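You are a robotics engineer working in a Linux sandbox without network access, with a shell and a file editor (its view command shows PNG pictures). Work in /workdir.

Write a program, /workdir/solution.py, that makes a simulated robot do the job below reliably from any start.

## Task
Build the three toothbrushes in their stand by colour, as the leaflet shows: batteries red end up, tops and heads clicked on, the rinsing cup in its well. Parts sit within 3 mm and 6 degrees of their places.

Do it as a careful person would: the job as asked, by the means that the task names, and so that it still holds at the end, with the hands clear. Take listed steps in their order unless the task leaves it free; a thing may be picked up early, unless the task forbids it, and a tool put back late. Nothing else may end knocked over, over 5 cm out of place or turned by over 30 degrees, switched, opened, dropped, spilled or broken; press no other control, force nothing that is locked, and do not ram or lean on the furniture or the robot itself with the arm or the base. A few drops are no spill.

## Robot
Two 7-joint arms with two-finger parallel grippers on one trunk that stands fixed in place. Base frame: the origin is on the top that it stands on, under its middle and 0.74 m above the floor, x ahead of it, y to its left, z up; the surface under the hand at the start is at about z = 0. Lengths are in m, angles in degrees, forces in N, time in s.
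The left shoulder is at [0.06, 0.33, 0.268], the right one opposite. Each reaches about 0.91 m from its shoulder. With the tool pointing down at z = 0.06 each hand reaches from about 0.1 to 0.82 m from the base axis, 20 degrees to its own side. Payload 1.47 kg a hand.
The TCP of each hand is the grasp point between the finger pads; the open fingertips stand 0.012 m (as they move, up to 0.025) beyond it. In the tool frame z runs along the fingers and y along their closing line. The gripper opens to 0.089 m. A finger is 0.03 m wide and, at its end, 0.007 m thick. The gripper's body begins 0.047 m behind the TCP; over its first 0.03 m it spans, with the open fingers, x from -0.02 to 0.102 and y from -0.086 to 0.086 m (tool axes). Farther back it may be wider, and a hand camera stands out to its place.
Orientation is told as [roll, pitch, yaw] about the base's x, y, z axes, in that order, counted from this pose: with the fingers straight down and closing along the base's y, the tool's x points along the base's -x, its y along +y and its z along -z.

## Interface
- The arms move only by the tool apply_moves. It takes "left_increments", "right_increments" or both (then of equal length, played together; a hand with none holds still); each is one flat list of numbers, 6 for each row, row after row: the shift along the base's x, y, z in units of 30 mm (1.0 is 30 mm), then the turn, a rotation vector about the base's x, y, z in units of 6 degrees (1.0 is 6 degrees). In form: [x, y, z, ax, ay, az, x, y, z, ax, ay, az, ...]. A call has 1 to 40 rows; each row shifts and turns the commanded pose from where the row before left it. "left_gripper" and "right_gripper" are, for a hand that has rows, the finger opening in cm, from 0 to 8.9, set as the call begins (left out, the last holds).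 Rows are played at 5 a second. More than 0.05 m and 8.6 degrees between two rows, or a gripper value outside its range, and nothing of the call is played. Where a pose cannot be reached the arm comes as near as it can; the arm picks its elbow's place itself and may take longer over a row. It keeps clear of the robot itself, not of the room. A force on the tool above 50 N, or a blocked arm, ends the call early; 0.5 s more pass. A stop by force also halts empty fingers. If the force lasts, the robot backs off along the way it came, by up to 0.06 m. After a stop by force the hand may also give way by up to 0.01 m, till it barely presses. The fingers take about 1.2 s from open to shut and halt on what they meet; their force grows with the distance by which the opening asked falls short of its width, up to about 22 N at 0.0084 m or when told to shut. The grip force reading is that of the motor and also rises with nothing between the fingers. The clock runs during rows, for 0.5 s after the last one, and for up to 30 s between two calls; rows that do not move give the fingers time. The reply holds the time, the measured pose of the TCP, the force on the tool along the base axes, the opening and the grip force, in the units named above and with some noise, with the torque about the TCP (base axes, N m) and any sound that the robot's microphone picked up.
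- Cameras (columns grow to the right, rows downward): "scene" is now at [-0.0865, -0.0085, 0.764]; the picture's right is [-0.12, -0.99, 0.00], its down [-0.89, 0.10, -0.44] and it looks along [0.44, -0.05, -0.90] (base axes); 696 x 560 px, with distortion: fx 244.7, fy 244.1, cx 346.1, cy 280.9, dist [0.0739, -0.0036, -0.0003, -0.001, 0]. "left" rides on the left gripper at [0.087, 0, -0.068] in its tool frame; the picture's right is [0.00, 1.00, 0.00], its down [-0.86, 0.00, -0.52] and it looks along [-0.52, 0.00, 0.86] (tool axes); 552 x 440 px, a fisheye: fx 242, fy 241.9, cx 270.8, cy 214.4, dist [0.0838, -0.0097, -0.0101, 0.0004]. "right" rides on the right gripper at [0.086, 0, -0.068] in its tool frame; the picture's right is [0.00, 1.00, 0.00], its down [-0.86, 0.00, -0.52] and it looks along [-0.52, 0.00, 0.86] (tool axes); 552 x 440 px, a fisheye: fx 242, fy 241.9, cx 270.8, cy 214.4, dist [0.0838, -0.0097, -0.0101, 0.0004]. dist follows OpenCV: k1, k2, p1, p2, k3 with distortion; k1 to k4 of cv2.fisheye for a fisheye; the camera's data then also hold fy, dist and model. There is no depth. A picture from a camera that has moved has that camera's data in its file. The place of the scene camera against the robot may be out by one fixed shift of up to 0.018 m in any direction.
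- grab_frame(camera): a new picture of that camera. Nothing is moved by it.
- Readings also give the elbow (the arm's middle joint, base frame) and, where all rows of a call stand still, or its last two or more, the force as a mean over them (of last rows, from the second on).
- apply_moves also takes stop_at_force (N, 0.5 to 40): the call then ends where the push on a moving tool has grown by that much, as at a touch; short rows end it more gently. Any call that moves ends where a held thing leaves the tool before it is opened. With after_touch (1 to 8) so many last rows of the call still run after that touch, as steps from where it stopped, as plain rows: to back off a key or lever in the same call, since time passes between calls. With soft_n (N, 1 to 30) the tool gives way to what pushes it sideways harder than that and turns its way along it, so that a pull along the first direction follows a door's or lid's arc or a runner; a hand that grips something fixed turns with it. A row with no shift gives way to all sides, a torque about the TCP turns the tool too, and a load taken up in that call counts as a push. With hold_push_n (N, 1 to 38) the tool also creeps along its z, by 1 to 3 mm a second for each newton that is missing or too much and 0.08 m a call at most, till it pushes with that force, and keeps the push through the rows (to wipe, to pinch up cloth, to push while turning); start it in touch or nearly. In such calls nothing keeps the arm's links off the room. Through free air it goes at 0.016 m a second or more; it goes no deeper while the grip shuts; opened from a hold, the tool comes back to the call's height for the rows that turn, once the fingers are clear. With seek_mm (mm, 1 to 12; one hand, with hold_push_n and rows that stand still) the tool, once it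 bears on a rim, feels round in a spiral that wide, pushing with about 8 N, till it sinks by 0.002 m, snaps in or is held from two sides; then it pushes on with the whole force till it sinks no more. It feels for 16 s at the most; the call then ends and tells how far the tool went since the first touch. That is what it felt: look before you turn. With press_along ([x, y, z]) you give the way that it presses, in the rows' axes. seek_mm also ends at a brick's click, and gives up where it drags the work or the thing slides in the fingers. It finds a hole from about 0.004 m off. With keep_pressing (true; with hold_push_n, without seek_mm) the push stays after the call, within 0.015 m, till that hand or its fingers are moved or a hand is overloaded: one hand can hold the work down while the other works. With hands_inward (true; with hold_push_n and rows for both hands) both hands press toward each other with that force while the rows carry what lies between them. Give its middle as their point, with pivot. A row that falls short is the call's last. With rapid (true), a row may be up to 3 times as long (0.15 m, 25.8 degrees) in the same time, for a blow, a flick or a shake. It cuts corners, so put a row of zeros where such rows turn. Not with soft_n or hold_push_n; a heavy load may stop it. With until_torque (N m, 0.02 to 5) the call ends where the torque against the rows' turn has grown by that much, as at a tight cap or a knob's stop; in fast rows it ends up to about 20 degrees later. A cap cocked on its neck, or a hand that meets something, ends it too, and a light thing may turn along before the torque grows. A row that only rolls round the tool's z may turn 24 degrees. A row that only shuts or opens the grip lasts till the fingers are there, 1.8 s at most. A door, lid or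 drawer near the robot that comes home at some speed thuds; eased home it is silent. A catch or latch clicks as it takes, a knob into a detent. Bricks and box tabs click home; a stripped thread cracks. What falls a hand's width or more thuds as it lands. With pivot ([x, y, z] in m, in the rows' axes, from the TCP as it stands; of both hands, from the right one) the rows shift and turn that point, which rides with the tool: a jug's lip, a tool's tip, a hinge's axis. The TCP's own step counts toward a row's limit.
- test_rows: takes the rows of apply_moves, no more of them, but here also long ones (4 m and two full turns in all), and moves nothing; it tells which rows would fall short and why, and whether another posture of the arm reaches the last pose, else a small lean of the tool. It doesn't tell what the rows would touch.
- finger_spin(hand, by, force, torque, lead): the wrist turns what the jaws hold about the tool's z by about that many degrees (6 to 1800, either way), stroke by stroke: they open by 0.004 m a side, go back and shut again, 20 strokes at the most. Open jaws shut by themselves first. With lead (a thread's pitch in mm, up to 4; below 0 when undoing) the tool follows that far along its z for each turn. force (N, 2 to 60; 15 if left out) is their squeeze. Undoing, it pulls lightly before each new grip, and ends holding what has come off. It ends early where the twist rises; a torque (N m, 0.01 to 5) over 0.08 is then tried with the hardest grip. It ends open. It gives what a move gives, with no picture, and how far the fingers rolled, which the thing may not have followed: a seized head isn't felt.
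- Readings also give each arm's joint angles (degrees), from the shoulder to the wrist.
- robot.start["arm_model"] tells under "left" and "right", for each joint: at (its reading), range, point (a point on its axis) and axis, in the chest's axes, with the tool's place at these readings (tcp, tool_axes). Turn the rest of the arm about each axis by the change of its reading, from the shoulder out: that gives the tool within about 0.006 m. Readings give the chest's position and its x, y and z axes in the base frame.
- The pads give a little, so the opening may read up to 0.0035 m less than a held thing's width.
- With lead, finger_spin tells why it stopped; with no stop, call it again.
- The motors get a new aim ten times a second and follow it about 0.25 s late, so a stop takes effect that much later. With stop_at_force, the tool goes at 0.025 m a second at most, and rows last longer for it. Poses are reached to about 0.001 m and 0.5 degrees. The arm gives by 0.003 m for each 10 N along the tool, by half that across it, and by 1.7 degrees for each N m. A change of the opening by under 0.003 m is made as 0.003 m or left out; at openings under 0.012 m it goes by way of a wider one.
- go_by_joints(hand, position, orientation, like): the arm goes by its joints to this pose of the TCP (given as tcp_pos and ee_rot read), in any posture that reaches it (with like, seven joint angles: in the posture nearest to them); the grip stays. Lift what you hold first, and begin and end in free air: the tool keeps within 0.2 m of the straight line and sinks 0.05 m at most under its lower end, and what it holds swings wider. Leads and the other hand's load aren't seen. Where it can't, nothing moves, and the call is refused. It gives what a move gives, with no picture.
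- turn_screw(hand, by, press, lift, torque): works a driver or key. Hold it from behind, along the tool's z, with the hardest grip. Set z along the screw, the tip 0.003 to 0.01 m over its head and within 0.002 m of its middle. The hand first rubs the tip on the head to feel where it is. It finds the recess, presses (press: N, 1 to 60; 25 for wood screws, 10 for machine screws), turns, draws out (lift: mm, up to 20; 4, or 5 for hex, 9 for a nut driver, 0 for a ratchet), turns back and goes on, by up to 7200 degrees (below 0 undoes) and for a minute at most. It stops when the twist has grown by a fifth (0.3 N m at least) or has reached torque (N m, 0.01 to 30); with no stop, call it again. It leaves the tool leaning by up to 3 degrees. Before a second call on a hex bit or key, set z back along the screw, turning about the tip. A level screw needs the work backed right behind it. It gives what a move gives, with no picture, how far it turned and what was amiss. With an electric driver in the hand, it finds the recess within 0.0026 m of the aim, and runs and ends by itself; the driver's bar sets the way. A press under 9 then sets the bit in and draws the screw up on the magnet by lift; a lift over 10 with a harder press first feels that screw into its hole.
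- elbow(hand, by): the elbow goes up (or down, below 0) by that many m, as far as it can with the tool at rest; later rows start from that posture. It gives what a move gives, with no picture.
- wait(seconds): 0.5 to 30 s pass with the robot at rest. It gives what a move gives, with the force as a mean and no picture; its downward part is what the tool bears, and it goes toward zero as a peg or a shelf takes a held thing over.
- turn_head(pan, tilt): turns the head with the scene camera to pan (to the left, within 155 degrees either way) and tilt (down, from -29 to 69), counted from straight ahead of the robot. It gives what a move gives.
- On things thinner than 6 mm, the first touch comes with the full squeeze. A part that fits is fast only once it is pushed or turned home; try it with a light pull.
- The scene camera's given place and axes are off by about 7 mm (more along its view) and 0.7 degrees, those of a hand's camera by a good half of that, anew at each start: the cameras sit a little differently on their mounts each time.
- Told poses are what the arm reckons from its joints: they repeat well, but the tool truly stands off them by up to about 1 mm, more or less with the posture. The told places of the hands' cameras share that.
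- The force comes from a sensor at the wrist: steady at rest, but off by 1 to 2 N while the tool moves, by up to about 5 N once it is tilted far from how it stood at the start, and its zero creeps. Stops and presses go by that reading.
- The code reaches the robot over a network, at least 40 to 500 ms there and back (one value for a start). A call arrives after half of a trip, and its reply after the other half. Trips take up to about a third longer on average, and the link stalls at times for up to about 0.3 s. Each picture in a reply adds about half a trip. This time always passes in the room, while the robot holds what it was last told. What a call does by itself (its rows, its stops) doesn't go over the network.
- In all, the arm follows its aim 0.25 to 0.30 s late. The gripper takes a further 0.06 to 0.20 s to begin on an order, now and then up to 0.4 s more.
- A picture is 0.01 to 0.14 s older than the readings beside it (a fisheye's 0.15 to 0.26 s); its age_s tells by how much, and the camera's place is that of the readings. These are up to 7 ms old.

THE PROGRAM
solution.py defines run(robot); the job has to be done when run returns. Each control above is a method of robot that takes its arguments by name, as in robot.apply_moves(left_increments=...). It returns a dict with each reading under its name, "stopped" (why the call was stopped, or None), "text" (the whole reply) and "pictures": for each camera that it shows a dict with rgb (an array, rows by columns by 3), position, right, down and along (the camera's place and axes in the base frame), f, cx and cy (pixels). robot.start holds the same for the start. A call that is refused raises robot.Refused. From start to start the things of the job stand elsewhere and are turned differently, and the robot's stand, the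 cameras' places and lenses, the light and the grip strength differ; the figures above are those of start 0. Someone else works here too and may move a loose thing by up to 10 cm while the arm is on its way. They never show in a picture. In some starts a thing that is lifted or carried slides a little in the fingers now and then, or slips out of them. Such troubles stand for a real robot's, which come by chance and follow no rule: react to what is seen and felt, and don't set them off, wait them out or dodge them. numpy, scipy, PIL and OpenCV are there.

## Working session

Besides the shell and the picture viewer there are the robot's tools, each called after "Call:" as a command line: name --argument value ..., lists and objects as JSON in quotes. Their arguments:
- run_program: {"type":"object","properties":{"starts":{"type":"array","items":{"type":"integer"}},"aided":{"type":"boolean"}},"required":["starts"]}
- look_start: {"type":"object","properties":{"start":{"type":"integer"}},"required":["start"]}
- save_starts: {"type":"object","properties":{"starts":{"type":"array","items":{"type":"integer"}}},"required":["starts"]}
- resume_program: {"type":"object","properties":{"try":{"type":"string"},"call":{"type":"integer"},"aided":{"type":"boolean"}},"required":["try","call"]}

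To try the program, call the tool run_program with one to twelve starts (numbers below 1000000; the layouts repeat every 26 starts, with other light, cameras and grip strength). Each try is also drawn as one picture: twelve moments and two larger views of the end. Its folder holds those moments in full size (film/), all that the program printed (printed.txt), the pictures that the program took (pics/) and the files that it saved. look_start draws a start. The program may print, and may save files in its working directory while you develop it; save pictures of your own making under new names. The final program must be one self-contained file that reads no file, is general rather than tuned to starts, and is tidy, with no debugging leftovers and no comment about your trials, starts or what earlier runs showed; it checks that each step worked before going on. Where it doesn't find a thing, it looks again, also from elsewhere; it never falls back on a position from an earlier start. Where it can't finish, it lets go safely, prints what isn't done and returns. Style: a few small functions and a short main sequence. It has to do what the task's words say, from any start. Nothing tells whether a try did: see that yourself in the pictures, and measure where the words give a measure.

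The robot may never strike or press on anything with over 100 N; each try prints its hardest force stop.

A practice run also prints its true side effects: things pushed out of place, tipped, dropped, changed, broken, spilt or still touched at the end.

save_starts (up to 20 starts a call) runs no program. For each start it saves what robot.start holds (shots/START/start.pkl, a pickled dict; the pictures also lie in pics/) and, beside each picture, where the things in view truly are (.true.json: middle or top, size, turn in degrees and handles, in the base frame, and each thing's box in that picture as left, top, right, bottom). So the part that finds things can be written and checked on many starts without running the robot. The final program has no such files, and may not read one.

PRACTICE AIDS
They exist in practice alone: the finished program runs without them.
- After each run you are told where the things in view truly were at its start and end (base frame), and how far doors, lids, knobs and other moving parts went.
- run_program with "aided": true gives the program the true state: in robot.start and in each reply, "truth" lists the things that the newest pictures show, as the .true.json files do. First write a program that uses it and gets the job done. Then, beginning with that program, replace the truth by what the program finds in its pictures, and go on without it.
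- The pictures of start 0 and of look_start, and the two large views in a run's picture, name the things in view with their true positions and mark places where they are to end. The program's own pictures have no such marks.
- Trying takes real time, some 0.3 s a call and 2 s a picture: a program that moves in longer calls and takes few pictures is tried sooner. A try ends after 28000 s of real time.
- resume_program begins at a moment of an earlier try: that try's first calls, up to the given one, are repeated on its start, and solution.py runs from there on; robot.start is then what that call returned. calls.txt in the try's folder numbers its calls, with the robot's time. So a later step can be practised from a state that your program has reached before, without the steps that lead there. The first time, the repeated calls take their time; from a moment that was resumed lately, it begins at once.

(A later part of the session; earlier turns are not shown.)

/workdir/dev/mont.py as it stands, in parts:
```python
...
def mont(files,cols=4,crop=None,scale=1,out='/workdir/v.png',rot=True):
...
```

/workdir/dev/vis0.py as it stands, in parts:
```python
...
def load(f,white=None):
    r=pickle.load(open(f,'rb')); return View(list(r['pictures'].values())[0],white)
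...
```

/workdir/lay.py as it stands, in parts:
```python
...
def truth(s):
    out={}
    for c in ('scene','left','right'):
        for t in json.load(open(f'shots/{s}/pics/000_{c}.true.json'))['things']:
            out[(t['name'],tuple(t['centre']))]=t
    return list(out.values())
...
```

```bash
cd /workdir && cat dev/cal0.py && cat dev/meas.py && cat dev/mont.py && cat lay.py && cat solution.py | tail -60
```

```text
from vis0 import *
from mont import mont
import glob
D='/workdir/runs/005_start0/'
fs=sorted(glob.glob(D+'cal*.pkl'))
st=pickle.load(open('/workdir/shots/0/start.pkl','rb'))
W={h:np.median(st['pictures'][h]['rgb'][20:170,150:400].reshape(-1,3),0) for h in('left','right')}
MOUNT={}
for h,ff in(('left',fs[:8]+[D+'grip09.pkl','/workdir/runs/004_start0/stand.pkl']),('right',fs[8:])):
    V=[load(f,W[h]) for f in ff]+[View(st['pictures'][h],W[h])]
    x=np.r_[np.zeros(6),.217,.034,-28,-.0945,-.0345,.0255,22.2,30]
    for it,reach in enumerate((10,6,4,3,2)):
        ring=[(lathe([(30,x[12])]),1)]
        obs=[]
        for v in V:
            v.mount(x[:6])
            for i,c in enumerate(('blue','pink','green')):
                R=Rz(x[8]); P,N,n=edges(v,c,ring,np.r_[x[6:8],0]+R[:,0]*x[9+i],R,reach)
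                if len(P)>.5*n: obs.append((v,i,unit(P*[1,1,0]),N))
        def res(x,split=False):
            out=[];R=Rz(x[8])
            for v,i,u,N in obs:
                v.mount(x[:6]); P=u*x[12]/1000+[x[9+i],0,x[13]/1000]
                out.append((unit(v.cam(P@R.T+np.r_[x[6:8],0]))*N).sum(1)*242)
            if split: return out
            return np.concatenate(out+[[(x[6]-.217)*1e3,(x[13]-30)*1e2],x[3:6]/.005])
        x=least_squares(res,x,loss='soft_l1',f_scale=.5,x_scale='jac').x
    print(h,x,np.std(res(x)),len(res(x)))
    print(np.round([np.std(r) for r in res(x,True)],2))
    MOUNT[h]=x[:6]
    R=Rz(x[8])
    for v in V:
        v.mount(x[:6]); ob=[o for o in obs if o[0] is v]
        if not ob: continue
        f=lambda d:np.concatenate([(unit(v.cam((u*x[12]/1000+[x[9+i],0,.03])@R.T+np.r_[x[6:8]+d,0]))*N).sum(1)*242 for _,i,u,N in ob])
        print('  ',least_squares(f,[0,0],loss='soft_l1',f_scale=.5,x_scale='jac').x*1000,len(ob))
pickle.dump((W,MOUNT),open('/workdir/dev/m0.pkl','wb'))
from vis0 import *
from mont import mont
W,M=pickle.load(open('m0.pkl','rb'))
def L(n,h,run='005'):
    v=load(f'/workdir/runs/{run}_start0/{n}.pkl',W[h]); v.mount(M[h]); return v
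def ortho(v,o,ex,ey,xr,yr,s=8):
    xs=np.arange(xr[0]*s,xr[1]*s)/s/1000; ys=np.arange(yr[1]*s,yr[0]*s,-1)/s/1000
    P=np.array(o)+xs[None,:,None]*ex+ys[:,None,None]*ey
    im=np.clip(cv2.remap(v.rgb,v.pix(v.cam(P)).astype(np.float32),None,cv2.INTER_CUBIC)*255*1.3,0,255).astype(np.uint8)
    for x in range(xr[0],xr[1],5):
        for y in range(yr[0],yr[1],5): cv2.circle(im,((x-xr[0])*s,(yr[1]-y)*s),2 if x%10==0 and y%10==0 else 1,(255,255,0) if x and y else (0,255,255),-1)
    return im
def side(v,p,xr,yr,s=8):
    d=np.array(p)-v.pos; d[2]=0; d=unit(d); return ortho(v,p,np.cross(d,[0,0,1]),np.array([0,0,1.]),xr,yr,s)
if __name__=='__main__':
    a=Rz(-86)
    ims=[ortho(L('top11','left'),[.285,.333,.0135],a[:,1],a[:,0],(-25,25),(-45,45)),ortho(L('top12','left'),[.285,.333,.0135],a[:,1],a[:,0],(-25,25),(-45,45)),
     side(L('grip09','left'),[.343,.182,0],(-25,25),(-10,90)), side(L('grip08','left'),[.393,.086,0],(-25,25),(-10,90)),
     side(L('head22','right'),[.3975,-.226,0],(-25,25),(10,110)),side(L('head23','right'),[.3975,-.226,0],(-25,25),(10,110)),
     side(L('head24','right'),[.3975,-.226,0],(-25,25),(10,110)),ortho(L('head23','right'),[.4,-.126,.083],np.array([1.,0,0]),np.array([0,1.,0]),(-25,25),(-25,25)),
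     side(L('head22','right'),[.543,-.172,0],(-25,25),(-10,90)),side(L('cup25','right'),[.231,-.31,0],(-35,35),(-10,110),6)]
    mont(ims,5,rot=False)
import sys
from PIL import Image, ImageDraw
def mont(files,cols=4,crop=None,scale=1,out='/workdir/v.png',rot=True):
    ims=[]
    for f in files:
        m=Image.open(f).convert('RGB') if isinstance(f,str) else Image.fromarray(f)
        if rot: m=m.rotate(180)
        if crop: m=m.crop(crop)
        m=m.resize((int(m.width*scale),int(m.height*scale)),Image.BICUBIC)
        if isinstance(f,str): ImageDraw.Draw(m).text((3,3),f[-22:],fill=(255,255,0))
        ims.append(m)
    w,h=max(m.width for m in ims),max(m.height for m in ims)
    W=Image.new('RGB',(w*cols,h*((len(ims)+cols-1)//cols)))
    for i,m in enumerate(ims): W.paste(m,((i%cols)*w,(i//cols)*h))
    W.save(out)
if __name__=='__main__':
    mont(sys.argv[3:],int(sys.argv[1]),None,float(sys.argv[2]))
import json,glob,numpy as np,cv2,pickle
from PIL import Image
def truth(s):
    out={}
    for c in ('scene','left','right'):
        for t in json.load(open(f'shots/{s}/pics/000_{c}.true.json'))['things']:
            out[(t['name'],tuple(t['centre']))]=t
    return list(out.values())
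if __name__=='__main__':
  tiles=[]
  for s in range(26):
    T=truth(s)
    d=pickle.load(open(f'shots/{s}/start.pkl','rb'))
    print(s,len(T),d['left_tcp_pos'],d['right_tcp_pos'],d['head pan, tilt'])
    im=np.full((330,500,3),255,np.uint8)
    P=lambda x,y:(int(250-y*400),int(320-x*400))
    for t in T:
        n=t['name'];c=t['centre'];sz=t['size'];a=np.radians(t['yaw'])
        col=(255,0,0) if 'battery' in n else (0,0,255) if 'blue' in n else (0,160,0) if 'green' in n else (255,100,200) if 'pink' in n else (0,0,0)
        if 'top' in n: sz=[0.074,0.03]
        R=np.array([[np.cos(a),-np.sin(a)],[np.sin(a),np.cos(a)]])
        pts=[P(*(np.array(c[:2])+R@np.array([i*sz[0]/2,j*sz[1]/2]))) for i,j in((1,1),(1,-1),(-1,-1),(-1,1))]
        cv2.polylines(im,[np.array(pts)],True,col,1)
        cv2.line(im,P(*c[:2]),P(*(np.array(c[:2])+R@np.array([sz[0]/2,0]))),col,1)
    for y in(.33,-.33): cv2.circle(im,P(.06,y),25,(0,0,0),1)
    cv2.putText(im,str(s),(5,20),0,.7,(0,0,0))
    cv2.rectangle(im,(0,0),(499,329),(0,0,0))
    tiles.append(im)
  tiles+= [tiles[0]*0]*2
  Image.fromarray(np.vstack([np.hstack(tiles[i*4:i*4+4]) for i in range(4)])).save('lay_a.png')
  Image.fromarray(np.vstack([np.hstack(tiles[i*4:i*4+4]) for i in range(4,7)])).save('lay_b.png')
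  import collections
  D=collections.defaultdict(list)
  for s in range(26):
    for t in truth(s): D[t['name']].append(t['centre']+t['size']+[t['yaw'],t['tilt']])
  np.set_printoptions(suppress=True,linewidth=200)
  for k,v in D.items(): v=np.array(v); print(k,len(v),v.min(0),v.max(0))
import numpy as np, cv2, pickle
from scipy.spatial.transform import Rotation as Rot
from PIL import Image
R0=np.diag([-1.,1,-1])
def rpy(r,p,y): return Rot.from_euler('xyz',[r,p,y],degrees=True).as_matrix()@R0
class H:
    def __init__(s,robot,h):
        s.r=robot; s.h=h; s.last=robot.start; s.sync()
    def sync(s): s.p,s.R=s.pose()
    def pose(s): return np.array(s.last[s.h+'_tcp_pos']), rpy(*s.last[s.h+'_ee_rot'])
    def show(s,tag):
        l=s.last;h=s.h
        extra={k:v for k,v in l.items() if not k.startswith(('left','right','chest','head','stopped')) and k not in('text','t','truth','pictures','stopped')}
        print(f"{l['t']:6.1f}",tag,l[h+'_tcp_pos'],l[h+'_ee_rot'],'F',l[h+'_wrist_force'],'o',l[h+'_opening'],l[h+'_gripper_force'],'elb',l[h+'_elbow'][2],str(l['stopped'])[:75] if l['stopped'] else '',extra or '')
    def go(s,p=None,R=None,step=0.04,grip=None,hold=0,tag='',**kw):
        if R is None: R=s.R
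        p=s.p if p is None else np.array(p,float)
        d=p-s.p; w=Rot.from_matrix(R@s.R.T).as_rotvec(degrees=True)
        n=int(max(1,np.ceil(np.linalg.norm(d)/step),np.ceil(np.linalg.norm(w)/8)))
        rows=[float(v) for v in list(np.r_[d/n/0.03,w/n/6])*n]+[0.]*6*hold
        if grip is not None: kw[s.h+'_gripper']=grip
        s.last=s.r.apply_moves(**{s.h+'_increments':rows},**kw)
        s.p,s.R=p,R
        if s.last['stopped'] or 'hold_push_n' in kw: s.sync()
        s.show(tag or 'go')
        return s.last
    def dz(s,d,**kw): return s.go(s.p+[0,0,d],**kw)
    def fine(s,p,R=None):
        s.go(p,R)
        for i in range(3):
            e=np.array(p)-s.pose()[0]
            if np.hypot(*e[:2])<.0004: break
            s.go(s.p+e*[.7,.7,0],tag='corr')
    def snap(s,name):
        s.r.wait(seconds=.5)
        r=s.r.grab_frame(camera=s.h); r['state']={k:v for k,v in s.last.items() if k!='pictures'}
        Image.fromarray(r['pictures'][s.h]['rgb']).save(name+'.png')
        pickle.dump(r,open(name+'.pkl','wb'))
    def truth(s,*w):
        T=s.r.grab_frame(camera='scene')['truth']
        for t in T:
            if any(x in t['name'] for x in w): print('    ',t['name'],t['centre'],t['yaw'],t['tilt'],t['foot_top_z'])
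def Rz(d): return Rot.from_euler('z',d,degrees=True).as_matrix()
def tool(yaw,pitch=0): return Rz(yaw)@Rot.from_euler('y',pitch,degrees=True).as_matrix()@R0
def odd(r): print('   TXT',[l for l in r['text'].split('\n') if not l.startswith(('left_','right_','chest','head','t:','left joints'))])
def run(robot):
    L,R=H(robot,'left'),H(robot,'right')
    S=Rz(-27.7)
    odd(robot.start)
    odd(R.go(grip=2.6,hold=3)); odd(R.dz(.07)); R.sync()
    odd(R.go([.3,-.1,.25],tool(0))); g=[.2316,-.31]
    odd(R.go([*g,.2],tool(-120),grip=7.5)); print(robot.test_rows(right_increments=[0,0,-4,0,0,0])['text']); odd(R.go([*g,.078])); R.sync(); R.dz(.1)
    odd(R.go([*g,.18],tool(-173,-20),grip=7.5)); d=tool(-173,-20)[:,2]
    odd(R.go(np.r_[g,.068]-d*.008)); R.snap('pre_cup')
    R.go(grip=5.3,hold=5,tag='shut'); R.dz(.08); R.snap('held_cup'); R.truth('cup')
    w=np.array([.217,.039,0])+S[:,0]*.092; d=tool(-207.7,-20)[:,2]
    R.go(w+[0,0,.16]-d*.008,tool(-207.7,-20)); R.fine(w+[0,0,.11]-d*.008); R.snap('over_cup')
    odd(R.dz(-.04,step=.004,stop_at_force=3,tag='down')); R.truth('cup')
    R.go(grip=7,hold=3); R.dz(.15); R.truth('cup','blue'); R.snap('cup_in')
    R.go([.3,-.2,.25],tool(-180,0)); R.go([.22,-.1,.12],tool(-210,-40)); R.snap('pole')
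```

View /workdir/start0/pics/000_scene.png

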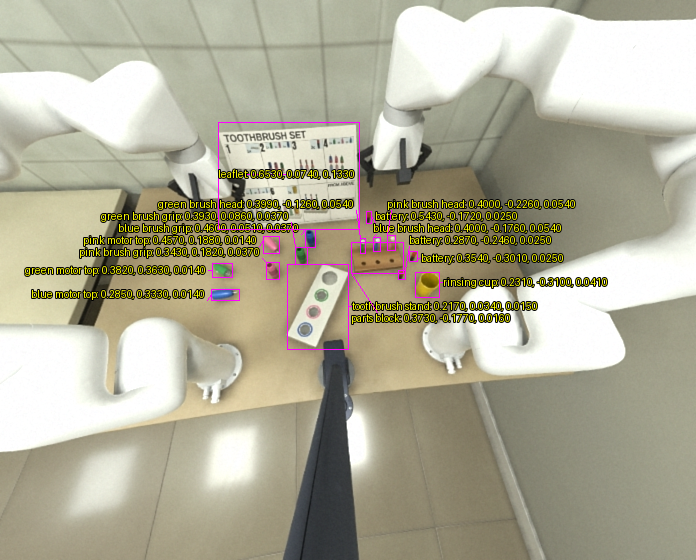

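```bash
cd /workdir && python3 dev/mont.py 2 1.3 start0/pics/000_left.png start0/pics/000_right.png; python3 - <<'E'
import pickle,json
d=pickle.load(open('shots/0/start.pkl','rb'))
print(d.keys()); print(d['arm_model']); 
for c,p in d['pictures'].items(): print(c,{k:v for k,v in p.items() if k!='rgb'})
print(d['text'][:1500])
t=json.load(open('shots/0/pics/000_scene.true.json'))
for x in t['things']: print(x)
E
```

```text
dict_keys(['stopped', 'text', 't', 'left_tcp_pos', 'left_ee_rot', 'left_wrist_force', 'left_torque', 'left_opening', 'left_gripper_force', 'left_joint angles', 'left_elbow', 'right_tcp_pos', 'right_ee_rot', 'right_wrist_force', 'right_torque', 'right_opening', 'right_gripper_force', 'right_joint angles', 'right_elbow', 'chest position', 'chest axes', 'head pan, tilt', 'pictures', 'arm_model'])
{'left': {'at': [77.14, -35.75, -54.63, 130.21, -29.62, 74.6, -143.09], 'range': [[-175.0, 175.0], [-116.0, 118.0], [-175.0, 175.0], [-3.0, 181.0], [-175.0, 175.0], [-95.0, 178.0], [-175.0, 175.0]], 'point': [[0.06, 0.33, 0.0], [0.06, 0.33, 0.0], [0.0219, 0.4969, 0.2378], [0.0691, 0.4824, 0.2556], [0.3705, 0.304, 0.2295], [0.3705, 0.304, 0.2295], [0.4312, 0.2583, 0.1325]], 'axis': [[0.0, 0.0, -1.0], [0.9749, 0.2225, 0.0], [0.13, -0.5696, -0.8116], [0.4171, 0.774, -0.4764], [-0.7709, 0.5789, 0.2657], [0.6005, 0.7996, 0.0001], [0.0001, -0.0002, 1.0]], 'slides': [False, False, False, False, False, False, False], 'tcp': [0.4312, 0.2584, -0.0173], 'tool_axes': [[-1.0, -0.0001, 0.0001], [-0.0001, 1.0, 0.0002], [-0.0001, 0.0002, -1.0]]}, 'right': {'at': [83.12, -28.32, -49.39, 120.26, -21.54, 79.8, -138.59], 'range': [[-175.0, 175.0], [-116.0, 118.0], [-175.0, 175.0], [-3.0, 181.0], [-175.0, 175.0], [-95.0, 178.0], [-175.0, 175.0]], 'point': [[0.06, -0.33, 0.0], [0.06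, -0.33, 0.0], [0.0434, -0.468, 0.258], [0.0865, -0.4429, 0.2742], [0.3679, -0.2331, 0.2846], [0.3679, -0.2331, 0.2846], [0.4251, -0.183, 0.1876]], 'axis': [[0.0, 0.0, 1.0], [-0.9928, 0.1197, 0.0], [-0.0568, -0.471, 0.8803], [-0.5662, 0.7414, 0.3602], [0.7389, 0.6502, -0.1768], [-0.6608, 0.7506, -0.0012], [0.0011, -0.0007, -1.0]], 'slides': [False, False, False, False, False, False, False], 'tcp': [0.4252, -0.1831, 0.0378], 'tool_axes': [[-1.0, 0.001, -0.0011], [0.001, 1.0, -0.0007], [0.0011, -0.0007, -1.0]]}}
scene {'position': array([-0.0865, -0.0085,  0.764 ]), 'right': array([-0.1152, -0.9933,  0.    ]), 'down': array([-0.89  ,  0.1032, -0.4441]), 'along': array([ 0.4412, -0.0511, -0.896 ]), 'f': 244.7, 'cx': 346.1, 'cy': 280.9, 'fy': 244.1, 'dist': array([ 0.0739, -0.0036, -0.0003, -0.001 ,  0.    ]), 'model': 'radial', 'age_s': 0.037}
right {'position': array([ 0.3395, -0.1829,  0.3734]), 'right': array([0.001 , 1.    , 0.0013]), 'down': array([ 0.8557, -0.0015,  0.5174]), 'along': array([ 5.174e-01,  6.000e-04, -8.557e-01]), 'f': 242.0, 'cx': 270.8, 'cy': 214.4, 'fy': 241.9, 'dist': array([ 0.0838, -0.0097, -0.0101,  0.0004]), 'model': 'fisheye', 'age_s': 0.176}
left {'position': array([0.3458, 0.2578, 0.3183]), 'right': array([-4.e-04,  1.e+00,  2.e-03]), 'down': array([ 8.564e-01, -7.000e-04,  5.164e-01]), 'along': array([ 0.5164,  0.0019, -0.8564]), 'f': 242.0, 'cx': 270.8, 'cy': 214.4, 'fy': 241.9, 'dist': array([ 0.0838, -0.0097, -0.0101,  0.0004]), 'model': 'fisheye', 'age_s': 0.242}
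t: 0.0
left_tcp_pos: [0.4314, 0.2584, 0.2507]
left_ee_rot: [0.0, 0.0, 0.0]
left_wrist_force: [0.0, 0.0, 0.0]
left_torque: [0.0, 0.0, 0.0]
left_opening: 0.0888
left_gripper_force: 0.2
left_joint angles: [77.1, -35.8, -54.6, 130.2, -29.6, 74.6, -143.1]
left_elbow: [0.069, 0.4818, 0.524]
right_tcp_pos: [0.425, -0.1831, 0.3058]
right_ee_rot: [0.0, -0.1, -0.1]
right_wrist_force: [0.0, 0.0, 0.0]
right_torque: [0.0, 0.0, 0.0]
right_opening: 0.0888
right_gripper_force: 0.1
right_joint angles: [83.1, -28.3, -49.4, 120.3, -21.5, 79.8, -138.6]
right_elbow: [0.0859, -0.443, 0.542]
chest position: [-0.0, 0.0002, 0.2682]
chest axes: [[1.0, -0.0002, 0.0], [0.0002, 1.0, 0.0], [0.0, 0.0, 1.0]]
head pan, tilt: [-6.6, 63.6]
{'name': 'toothbrush stand', 'centre': [0.217, 0.034, 0.015], 'size': [0.265, 0.096, 0.03], 'yaw': -28.0, 'tilt': 0, 'foot_top_z': [0.0, 0.03], 'box': [287, 264, 348, 349]}
{'name': 'rinsing cup', 'centre': [0.231, -0.31, 0.041], 'size': [0.058, 0.057, 0.082], 'yaw': 156.0, 'tilt': 0, 'foot_top_z': [0.0, 0.082], 'box': [415, 272, 439, 297]}
{'name': 'blue brush grip', 'centre': [0.46, 0.051, 0.037], 'size': [0.03, 0.03, 0.074], 'yaw': 73.0, 'tilt': 0, 'foot_top_z': [0.0, 0.074], 'box': [305, 229, 315, 247]}
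{'name': 'battery', 'centre': [0.287, -0.246, 0.025], 'size': [0.014, 0.014, 0.05], 'yaw': -157.0, 'tilt': 0, 'foot_top_z': [0.0, 0.051], 'box': [398, 270, 405, 279]}
{'name': 'pink brush grip', 'centre': [0.343, 0.182, 0.037], 'size': [0.03, 0.03, 0.074], 'yaw': 94.0, 'tilt': 0, 'foot_top_z': [0.0, 0.074], 'box': [266, 262, 279, 279]}
{'name': 'battery', 'centre': [0.354, -0.301, 0.025], 'size': [0.014, 0.014, 0.05], 'yaw': 146.0, 'tilt': 0, 'foot_top_z': [0.0, 0.051], 'box': [409, 251, 417, 261]}
{'name': 'green brush grip', 'centre': [0.393, 0.086, 0.037], 'size': [0.03, 0.03, 0.074], 'yaw': 117.0, 'tilt': 0, 'foot_top_z': [0.0, 0.074], 'box': [295, 247, 307, 264]}
{'name': 'battery', 'centre': [0.543, -0.172, 0.025], 'size': [0.014, 0.014, 0.05], 'yaw': 138.0, 'tilt': 0, 'foot_top_z': [0.0, 0.051], 'box': [366, 211, 371, 223]}
{'name': 'blue motor top', 'centre': [0.285, 0.333, 0.014], 'size': [0.03, 0.03, 0.074], 'yaw': -86.0, 'tilt': 94, 'foot_top_z': [-0.004, 0.032], 'box': [211, 289, 239, 300]}
{'name': 'blue brush head', 'centre': [0.4, -0.176, 0.054], 'size': [0.015, 0.018, 0.073], 'yaw': -89.0, 'tilt': 0, 'foot_top_z': [0.018, 0.091], 'box': [373, 237, 380, 251]}
{'name': 'pink motor top', 'centre': [0.457, 0.188, 0.014], 'size': [0.03, 0.03, 0.074], 'yaw': -146.0, 'tilt': 94, 'foot_top_z': [-0.004, 0.032], 'box': [263, 236, 279, 253]}
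{'name': 'pink brush head', 'centre': [0.4, -0.226, 0.054], 'size': [0.015, 0.018, 0.073], 'yaw': -89.0, 'tilt': 0, 'foot_top_z': [0.018, 0.091], 'box': [387, 235, 395, 250]}
{'name': 'green motor top', 'centre': [0.382, 0.363, 0.014], 'size': [0.03, 0.03, 0.074], 'yaw': 50.0, 'tilt': 94, 'foot_top_z': [-0.004, 0.032], 'box': [212, 263, 232, 277]}
{'name': 'green brush head', 'centre': [0.399, -0.126, 0.054], 'size': [0.015, 0.018, 0.073], 'yaw': -89.0, 'tilt': 0, 'foot_top_z': [0.018, 0.091], 'box': [360, 238, 365, 253]}
{'name': 'parts block', 'centre': [0.373, -0.177, 0.016], 'size': [0.17, 0.1, 0.032], 'yaw': -89.0, 'tilt': 0, 'foot_top_z': [0.0, 0.032], 'box': [351, 242, 403, 273]}
{'name': 'leaflet', 'centre': [0.653, 0.074, 0.133], 'size': [0.42, 0.193, 0.265], 'yaw': -89.0, 'tilt': 0, 'foot_top_z': [0.0, 0.265], 'box': [218, 122, 359, 229]}
```

View /workdir/v.png

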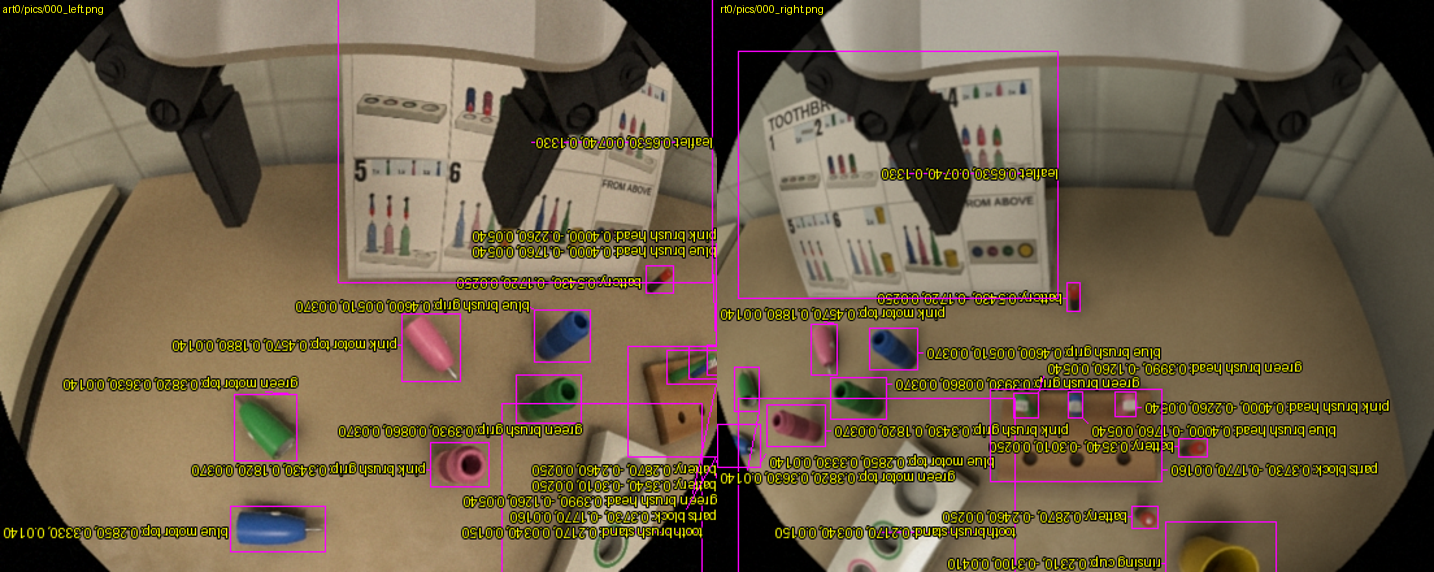

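View /workdir/lay_a.png

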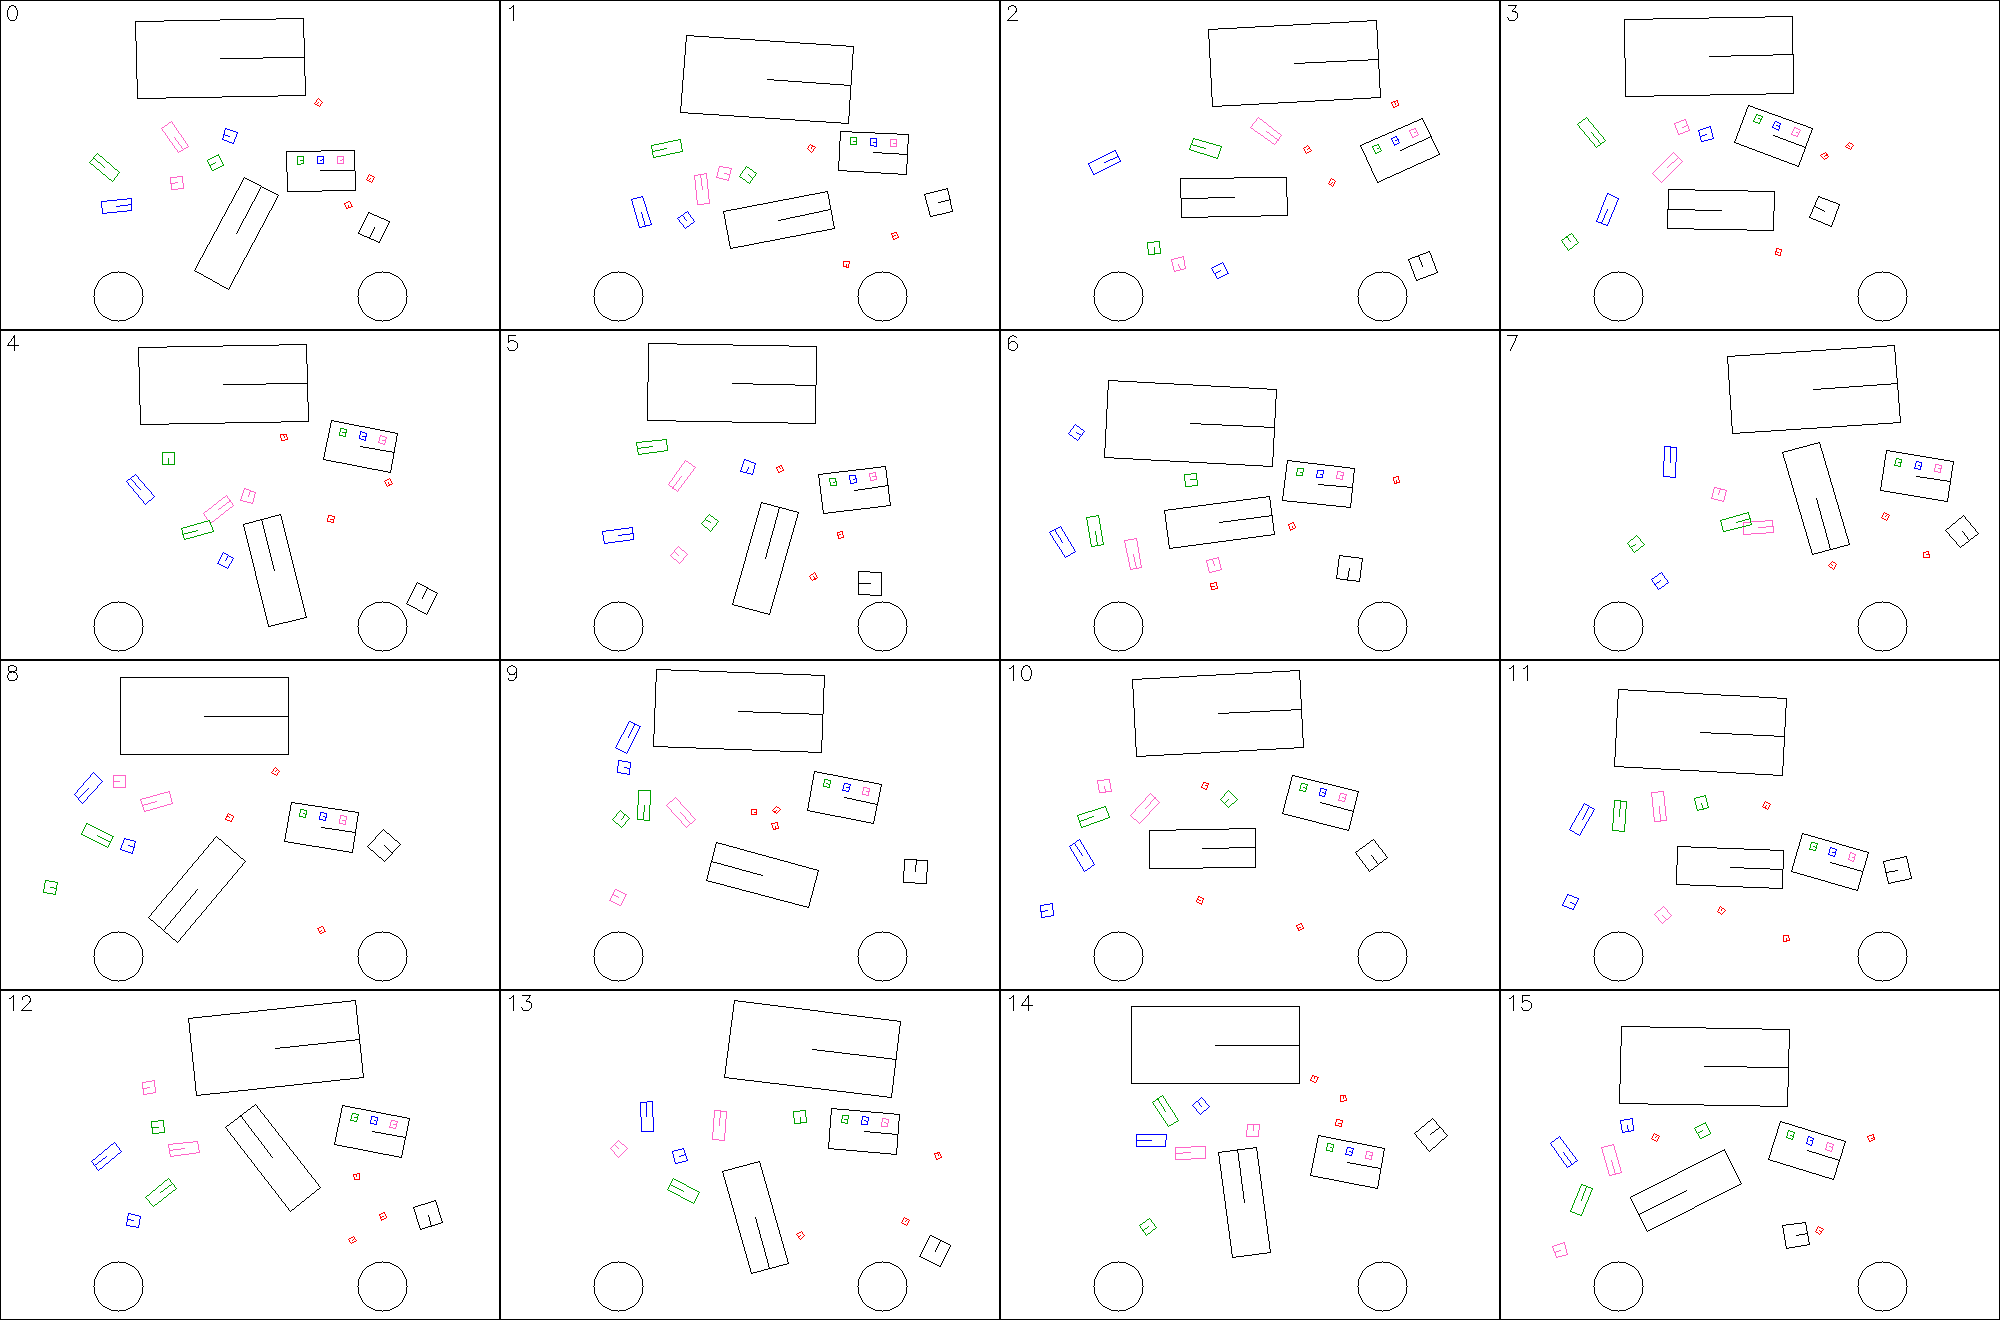

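```bash
cd /workdir && ls runs/00[4-9]_start0/*.png | tr '\n' ' '
```

```text
runs/004_start0/batt.png runs/004_start0/film.png runs/004_start0/grip.png runs/004_start0/heads.png runs/004_start0/leaf0.png runs/004_start0/leaf1.png runs/004_start0/leaf2.png runs/004_start0/leaf3.png runs/004_start0/leaf4.png runs/004_start0/leaf5.png runs/004_start0/stand.png runs/004_start0/top_b.png runs/004_start0/top_g.png runs/005_start0/cal00.png runs/005_start0/cal01.png runs/005_start0/cal02.png runs/005_start0/cal03.png runs/005_start0/cal04.png runs/005_start0/cal05.png runs/005_start0/cal06.png runs/005_start0/cal07.png runs/005_start0/cal15.png runs/005_start0/cal16.png runs/005_start0/cal17.png runs/005_start0/cal18.png runs/005_start0/cal19.png runs/005_start0/cal20.png runs/005_start0/cal21.png runs/005_start0/cup25.png runs/005_start0/cup26.png runs/005_start0/film.png runs/005_start0/fing0.png runs/005_start0/fing1.4.png runs/005_start0/fing2.png runs/005_start0/fing3.png runs/005_start0/fing4.png runs/005_start0/fing6.png runs/005_start0/grip08.png runs/005_start0/grip09.png runs/005_start0/grip10.png runs/005_start0/head22.png runs/005_start0/head23.png runs/005_start0/head24.png runs/005_start0/top11.png runs/005_start0/top12.png runs/005_start0/top13.png runs/005_start0/top14.png runs/006_start0/film.png runs/006_start0/grips.png runs/006_start0/held_b0.png runs/006_start0/held_b1.png runs/006_start0/held_b2.png runs/006_start0/held_blue.png runs/006_start0/held_green.png runs/006_start0/held_pink.png runs/006_start0/held_top.png runs/006_start0/in_b0.png runs/006_start0/in_b1.png runs/006_start0/in_b2.png runs/006_start0/over_b0.png runs/006_start0/over_b1.png runs/006_start0/over_b2.png runs/006_start0/over_blue.png runs/006_start0/over_green.png runs/006_start0/over_pink.png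 runs/006_start0/pre_top.png runs/007_start0/film.png runs/007_start0/front0.png runs/007_start0/front3.png runs/007_start0/front5.8.png runs/007_start0/front8.9.png runs/007_start0/hback.png runs/007_start0/hside.png runs/007_start0/side_a.png runs/007_start0/side_b.png runs/007_start0/uptop.png runs/008_start0/cup_in.png runs/008_start0/film.png runs/008_start0/head_in.png runs/008_start0/head_on.png runs/008_start0/held_cup.png runs/008_start0/held_head.png runs/008_start0/held_top.png runs/008_start0/over_cup.png runs/008_start0/over_head.png runs/008_start0/over_top.png runs/008_start0/pre_head.png runs/008_start0/top_on.png runs/009_start0/cup_in.png runs/009_start0/film.png runs/009_start0/held_cup.png runs/009_start0/over_cup.png runs/009_start0/pole.png runs/009_start0/pre_cup.png 
```

```bash
cd /workdir && python3 dev/mont.py 3 1 runs/006_start0/{held_blue,over_pink,held_b0,over_b1,pre_top,held_top}.png runs/008_start0/{held_top,over_top,top_on,pre_head,over_head,head_on}.png
```

```text
(no output)
```

View /workdir/v.png

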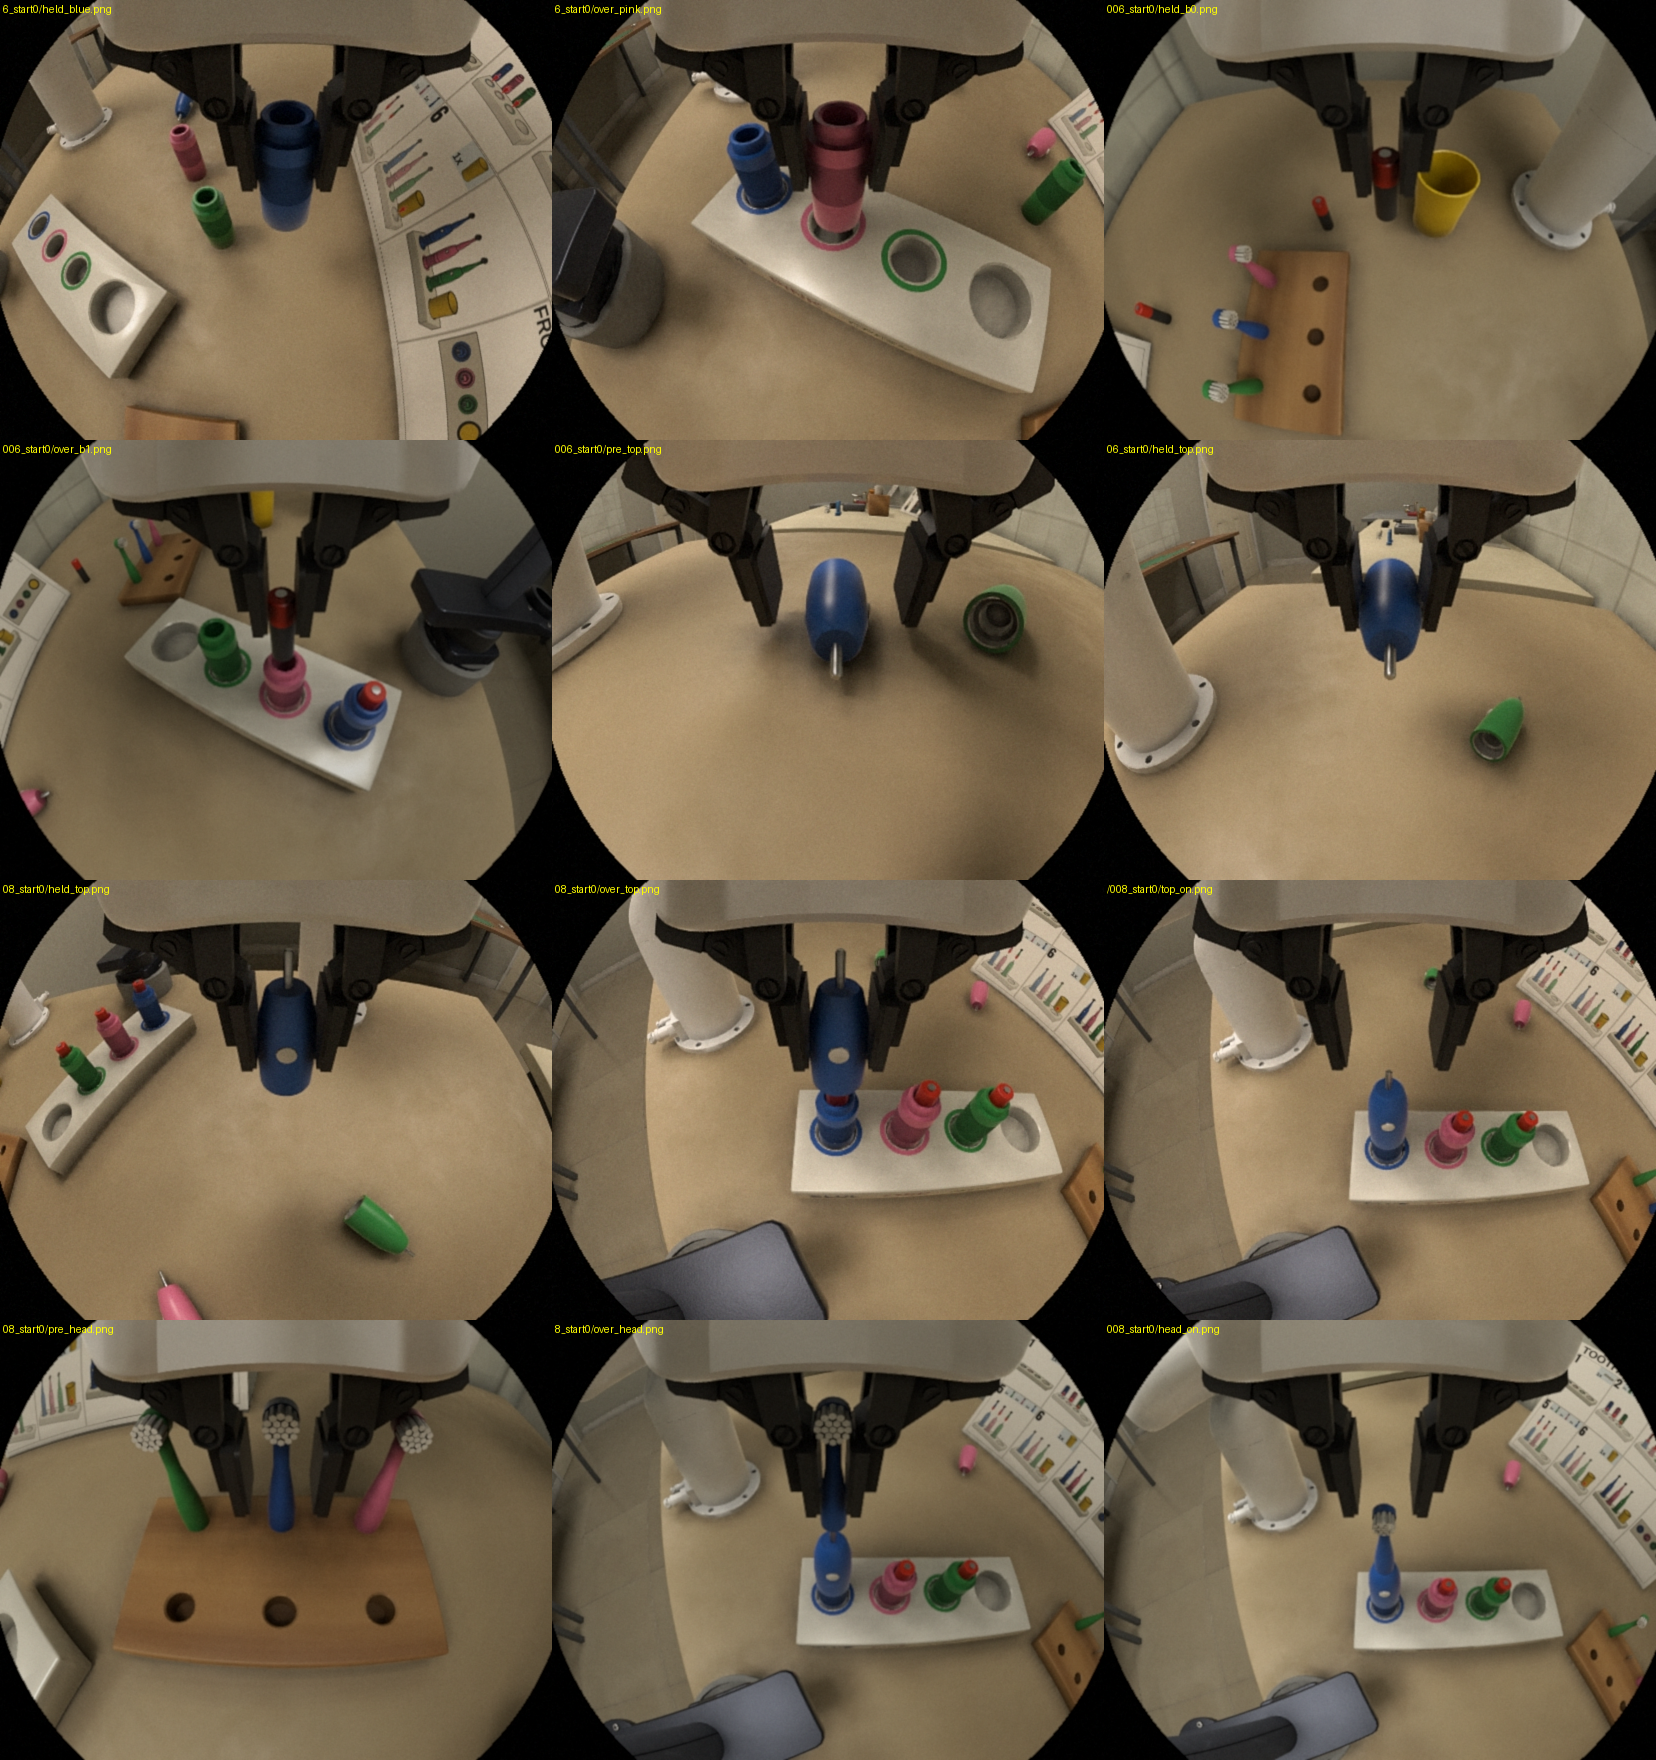

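```bash
cd /workdir && cat > dev/room.py <<'E'
import pickle,numpy as np,cv2,sys
sys.path[:0]=['/workdir','/workdir/dev']
from lay import truth
from mont import mont
def proj(p,P):
    A=np.array([p['right'],p['down'],p['along']]); X=(P-p['position'])@A.T
    x=X[...,:2]/X[...,2:]; r2=(x**2).sum(-1,keepdims=True); k=p['dist']
    return x*(1+k[0]*r2+k[1]*r2**2)*[p['f'],p['fy']]+[p['cx'],p['cy']]
ims=[]
for s in (0,5,9,17):
    p=pickle.load(open(f'shots/{s}/start.pkl','rb'))['pictures']['scene']
    for z in (0,-.74):
        xs=np.arange(1.0,-.4,-.005); ys=np.arange(1.1,-1.1,-.005)
        P=np.stack(np.broadcast_arrays(xs[:,None],ys[None],z),-1)
        im=cv2.remap(p['rgb'],proj(p,P).astype(np.float32),None,cv2.INTER_LINEAR)
        for x in np.arange(-.4,1.01,.1):
            for y in np.arange(-1.1,1.11,.1):
                cv2.circle(im,(int(round((1.1-y)/.005)),int(round((1-x)/.005))),2 if abs(x*2-round(x*2))<.01 and abs(y*2-round(y*2))<.01 else 1,(255,0,0),-1)
        ims.append(im)
mont(ims,4,rot=False)
for s in range(26):
    T=truth(s); b=[t for t in T if 'block' in t['name']][0]
    print(s,b['yaw'],[t['yaw']-b['yaw'] for t in T if 'head' in t['name']],end=' | ')
E
python3 dev/room.py
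```

```text
0 -89.0 [0.0, 0.0, 0.0] | 1 -93.0 [0.0, 0.0, 0.0] | 2 -66.0 [0.0, 0.0, 0.0] | 3 -110.0 [0.0, 0.0, 0.0] | 4 -101.0 [0.0, 0.0, 0.0] | 5 -83.0 [0.0, 1.0, 0.0] | 6 -96.0 [0.0, 0.0, 0.0] | 7 -99.0 [0.0, 0.0, 0.0] | 8 -99.0 [0.0, 0.0, 0.0] | 9 -101.0 [0.0, 0.0, 0.0] | 10 -104.0 [0.0, 0.0, 0.0] | 11 -106.0 [0.0, 0.0, 0.0] | 12 -101.0 [0.0, 0.0, 0.0] | 13 -95.0 [0.0, 0.0, 0.0] | 14 -101.0 [0.0, 0.0, 0.0] | 15 -107.0 [0.0, 0.0, 0.0] | 16 -94.0 [0.0, 0.0, 0.0] | 17 -106.0 [0.0, 0.0, 0.0] | 18 -95.0 [0.0, 0.0, 0.0] | 19 -96.0 [0.0, 0.0, 0.0] | 20 -68.0 [0.0, 0.0, 0.0] | 21 -98.0 [0.0, 0.0, 0.0] | 22 -102.0 [0.0, 0.0, 0.0] | Traceback (most recent call last):
  File "/workdir/dev/room.py", line 22, in <module>
    T=truth(s); b=[t for t in T if 'block' in t['name']][0]
                  ~~~~~~~~~~~~~~~~~~~~~~~~~~~~~~~~~~~~~~^^^
IndexError: list index out of range
```

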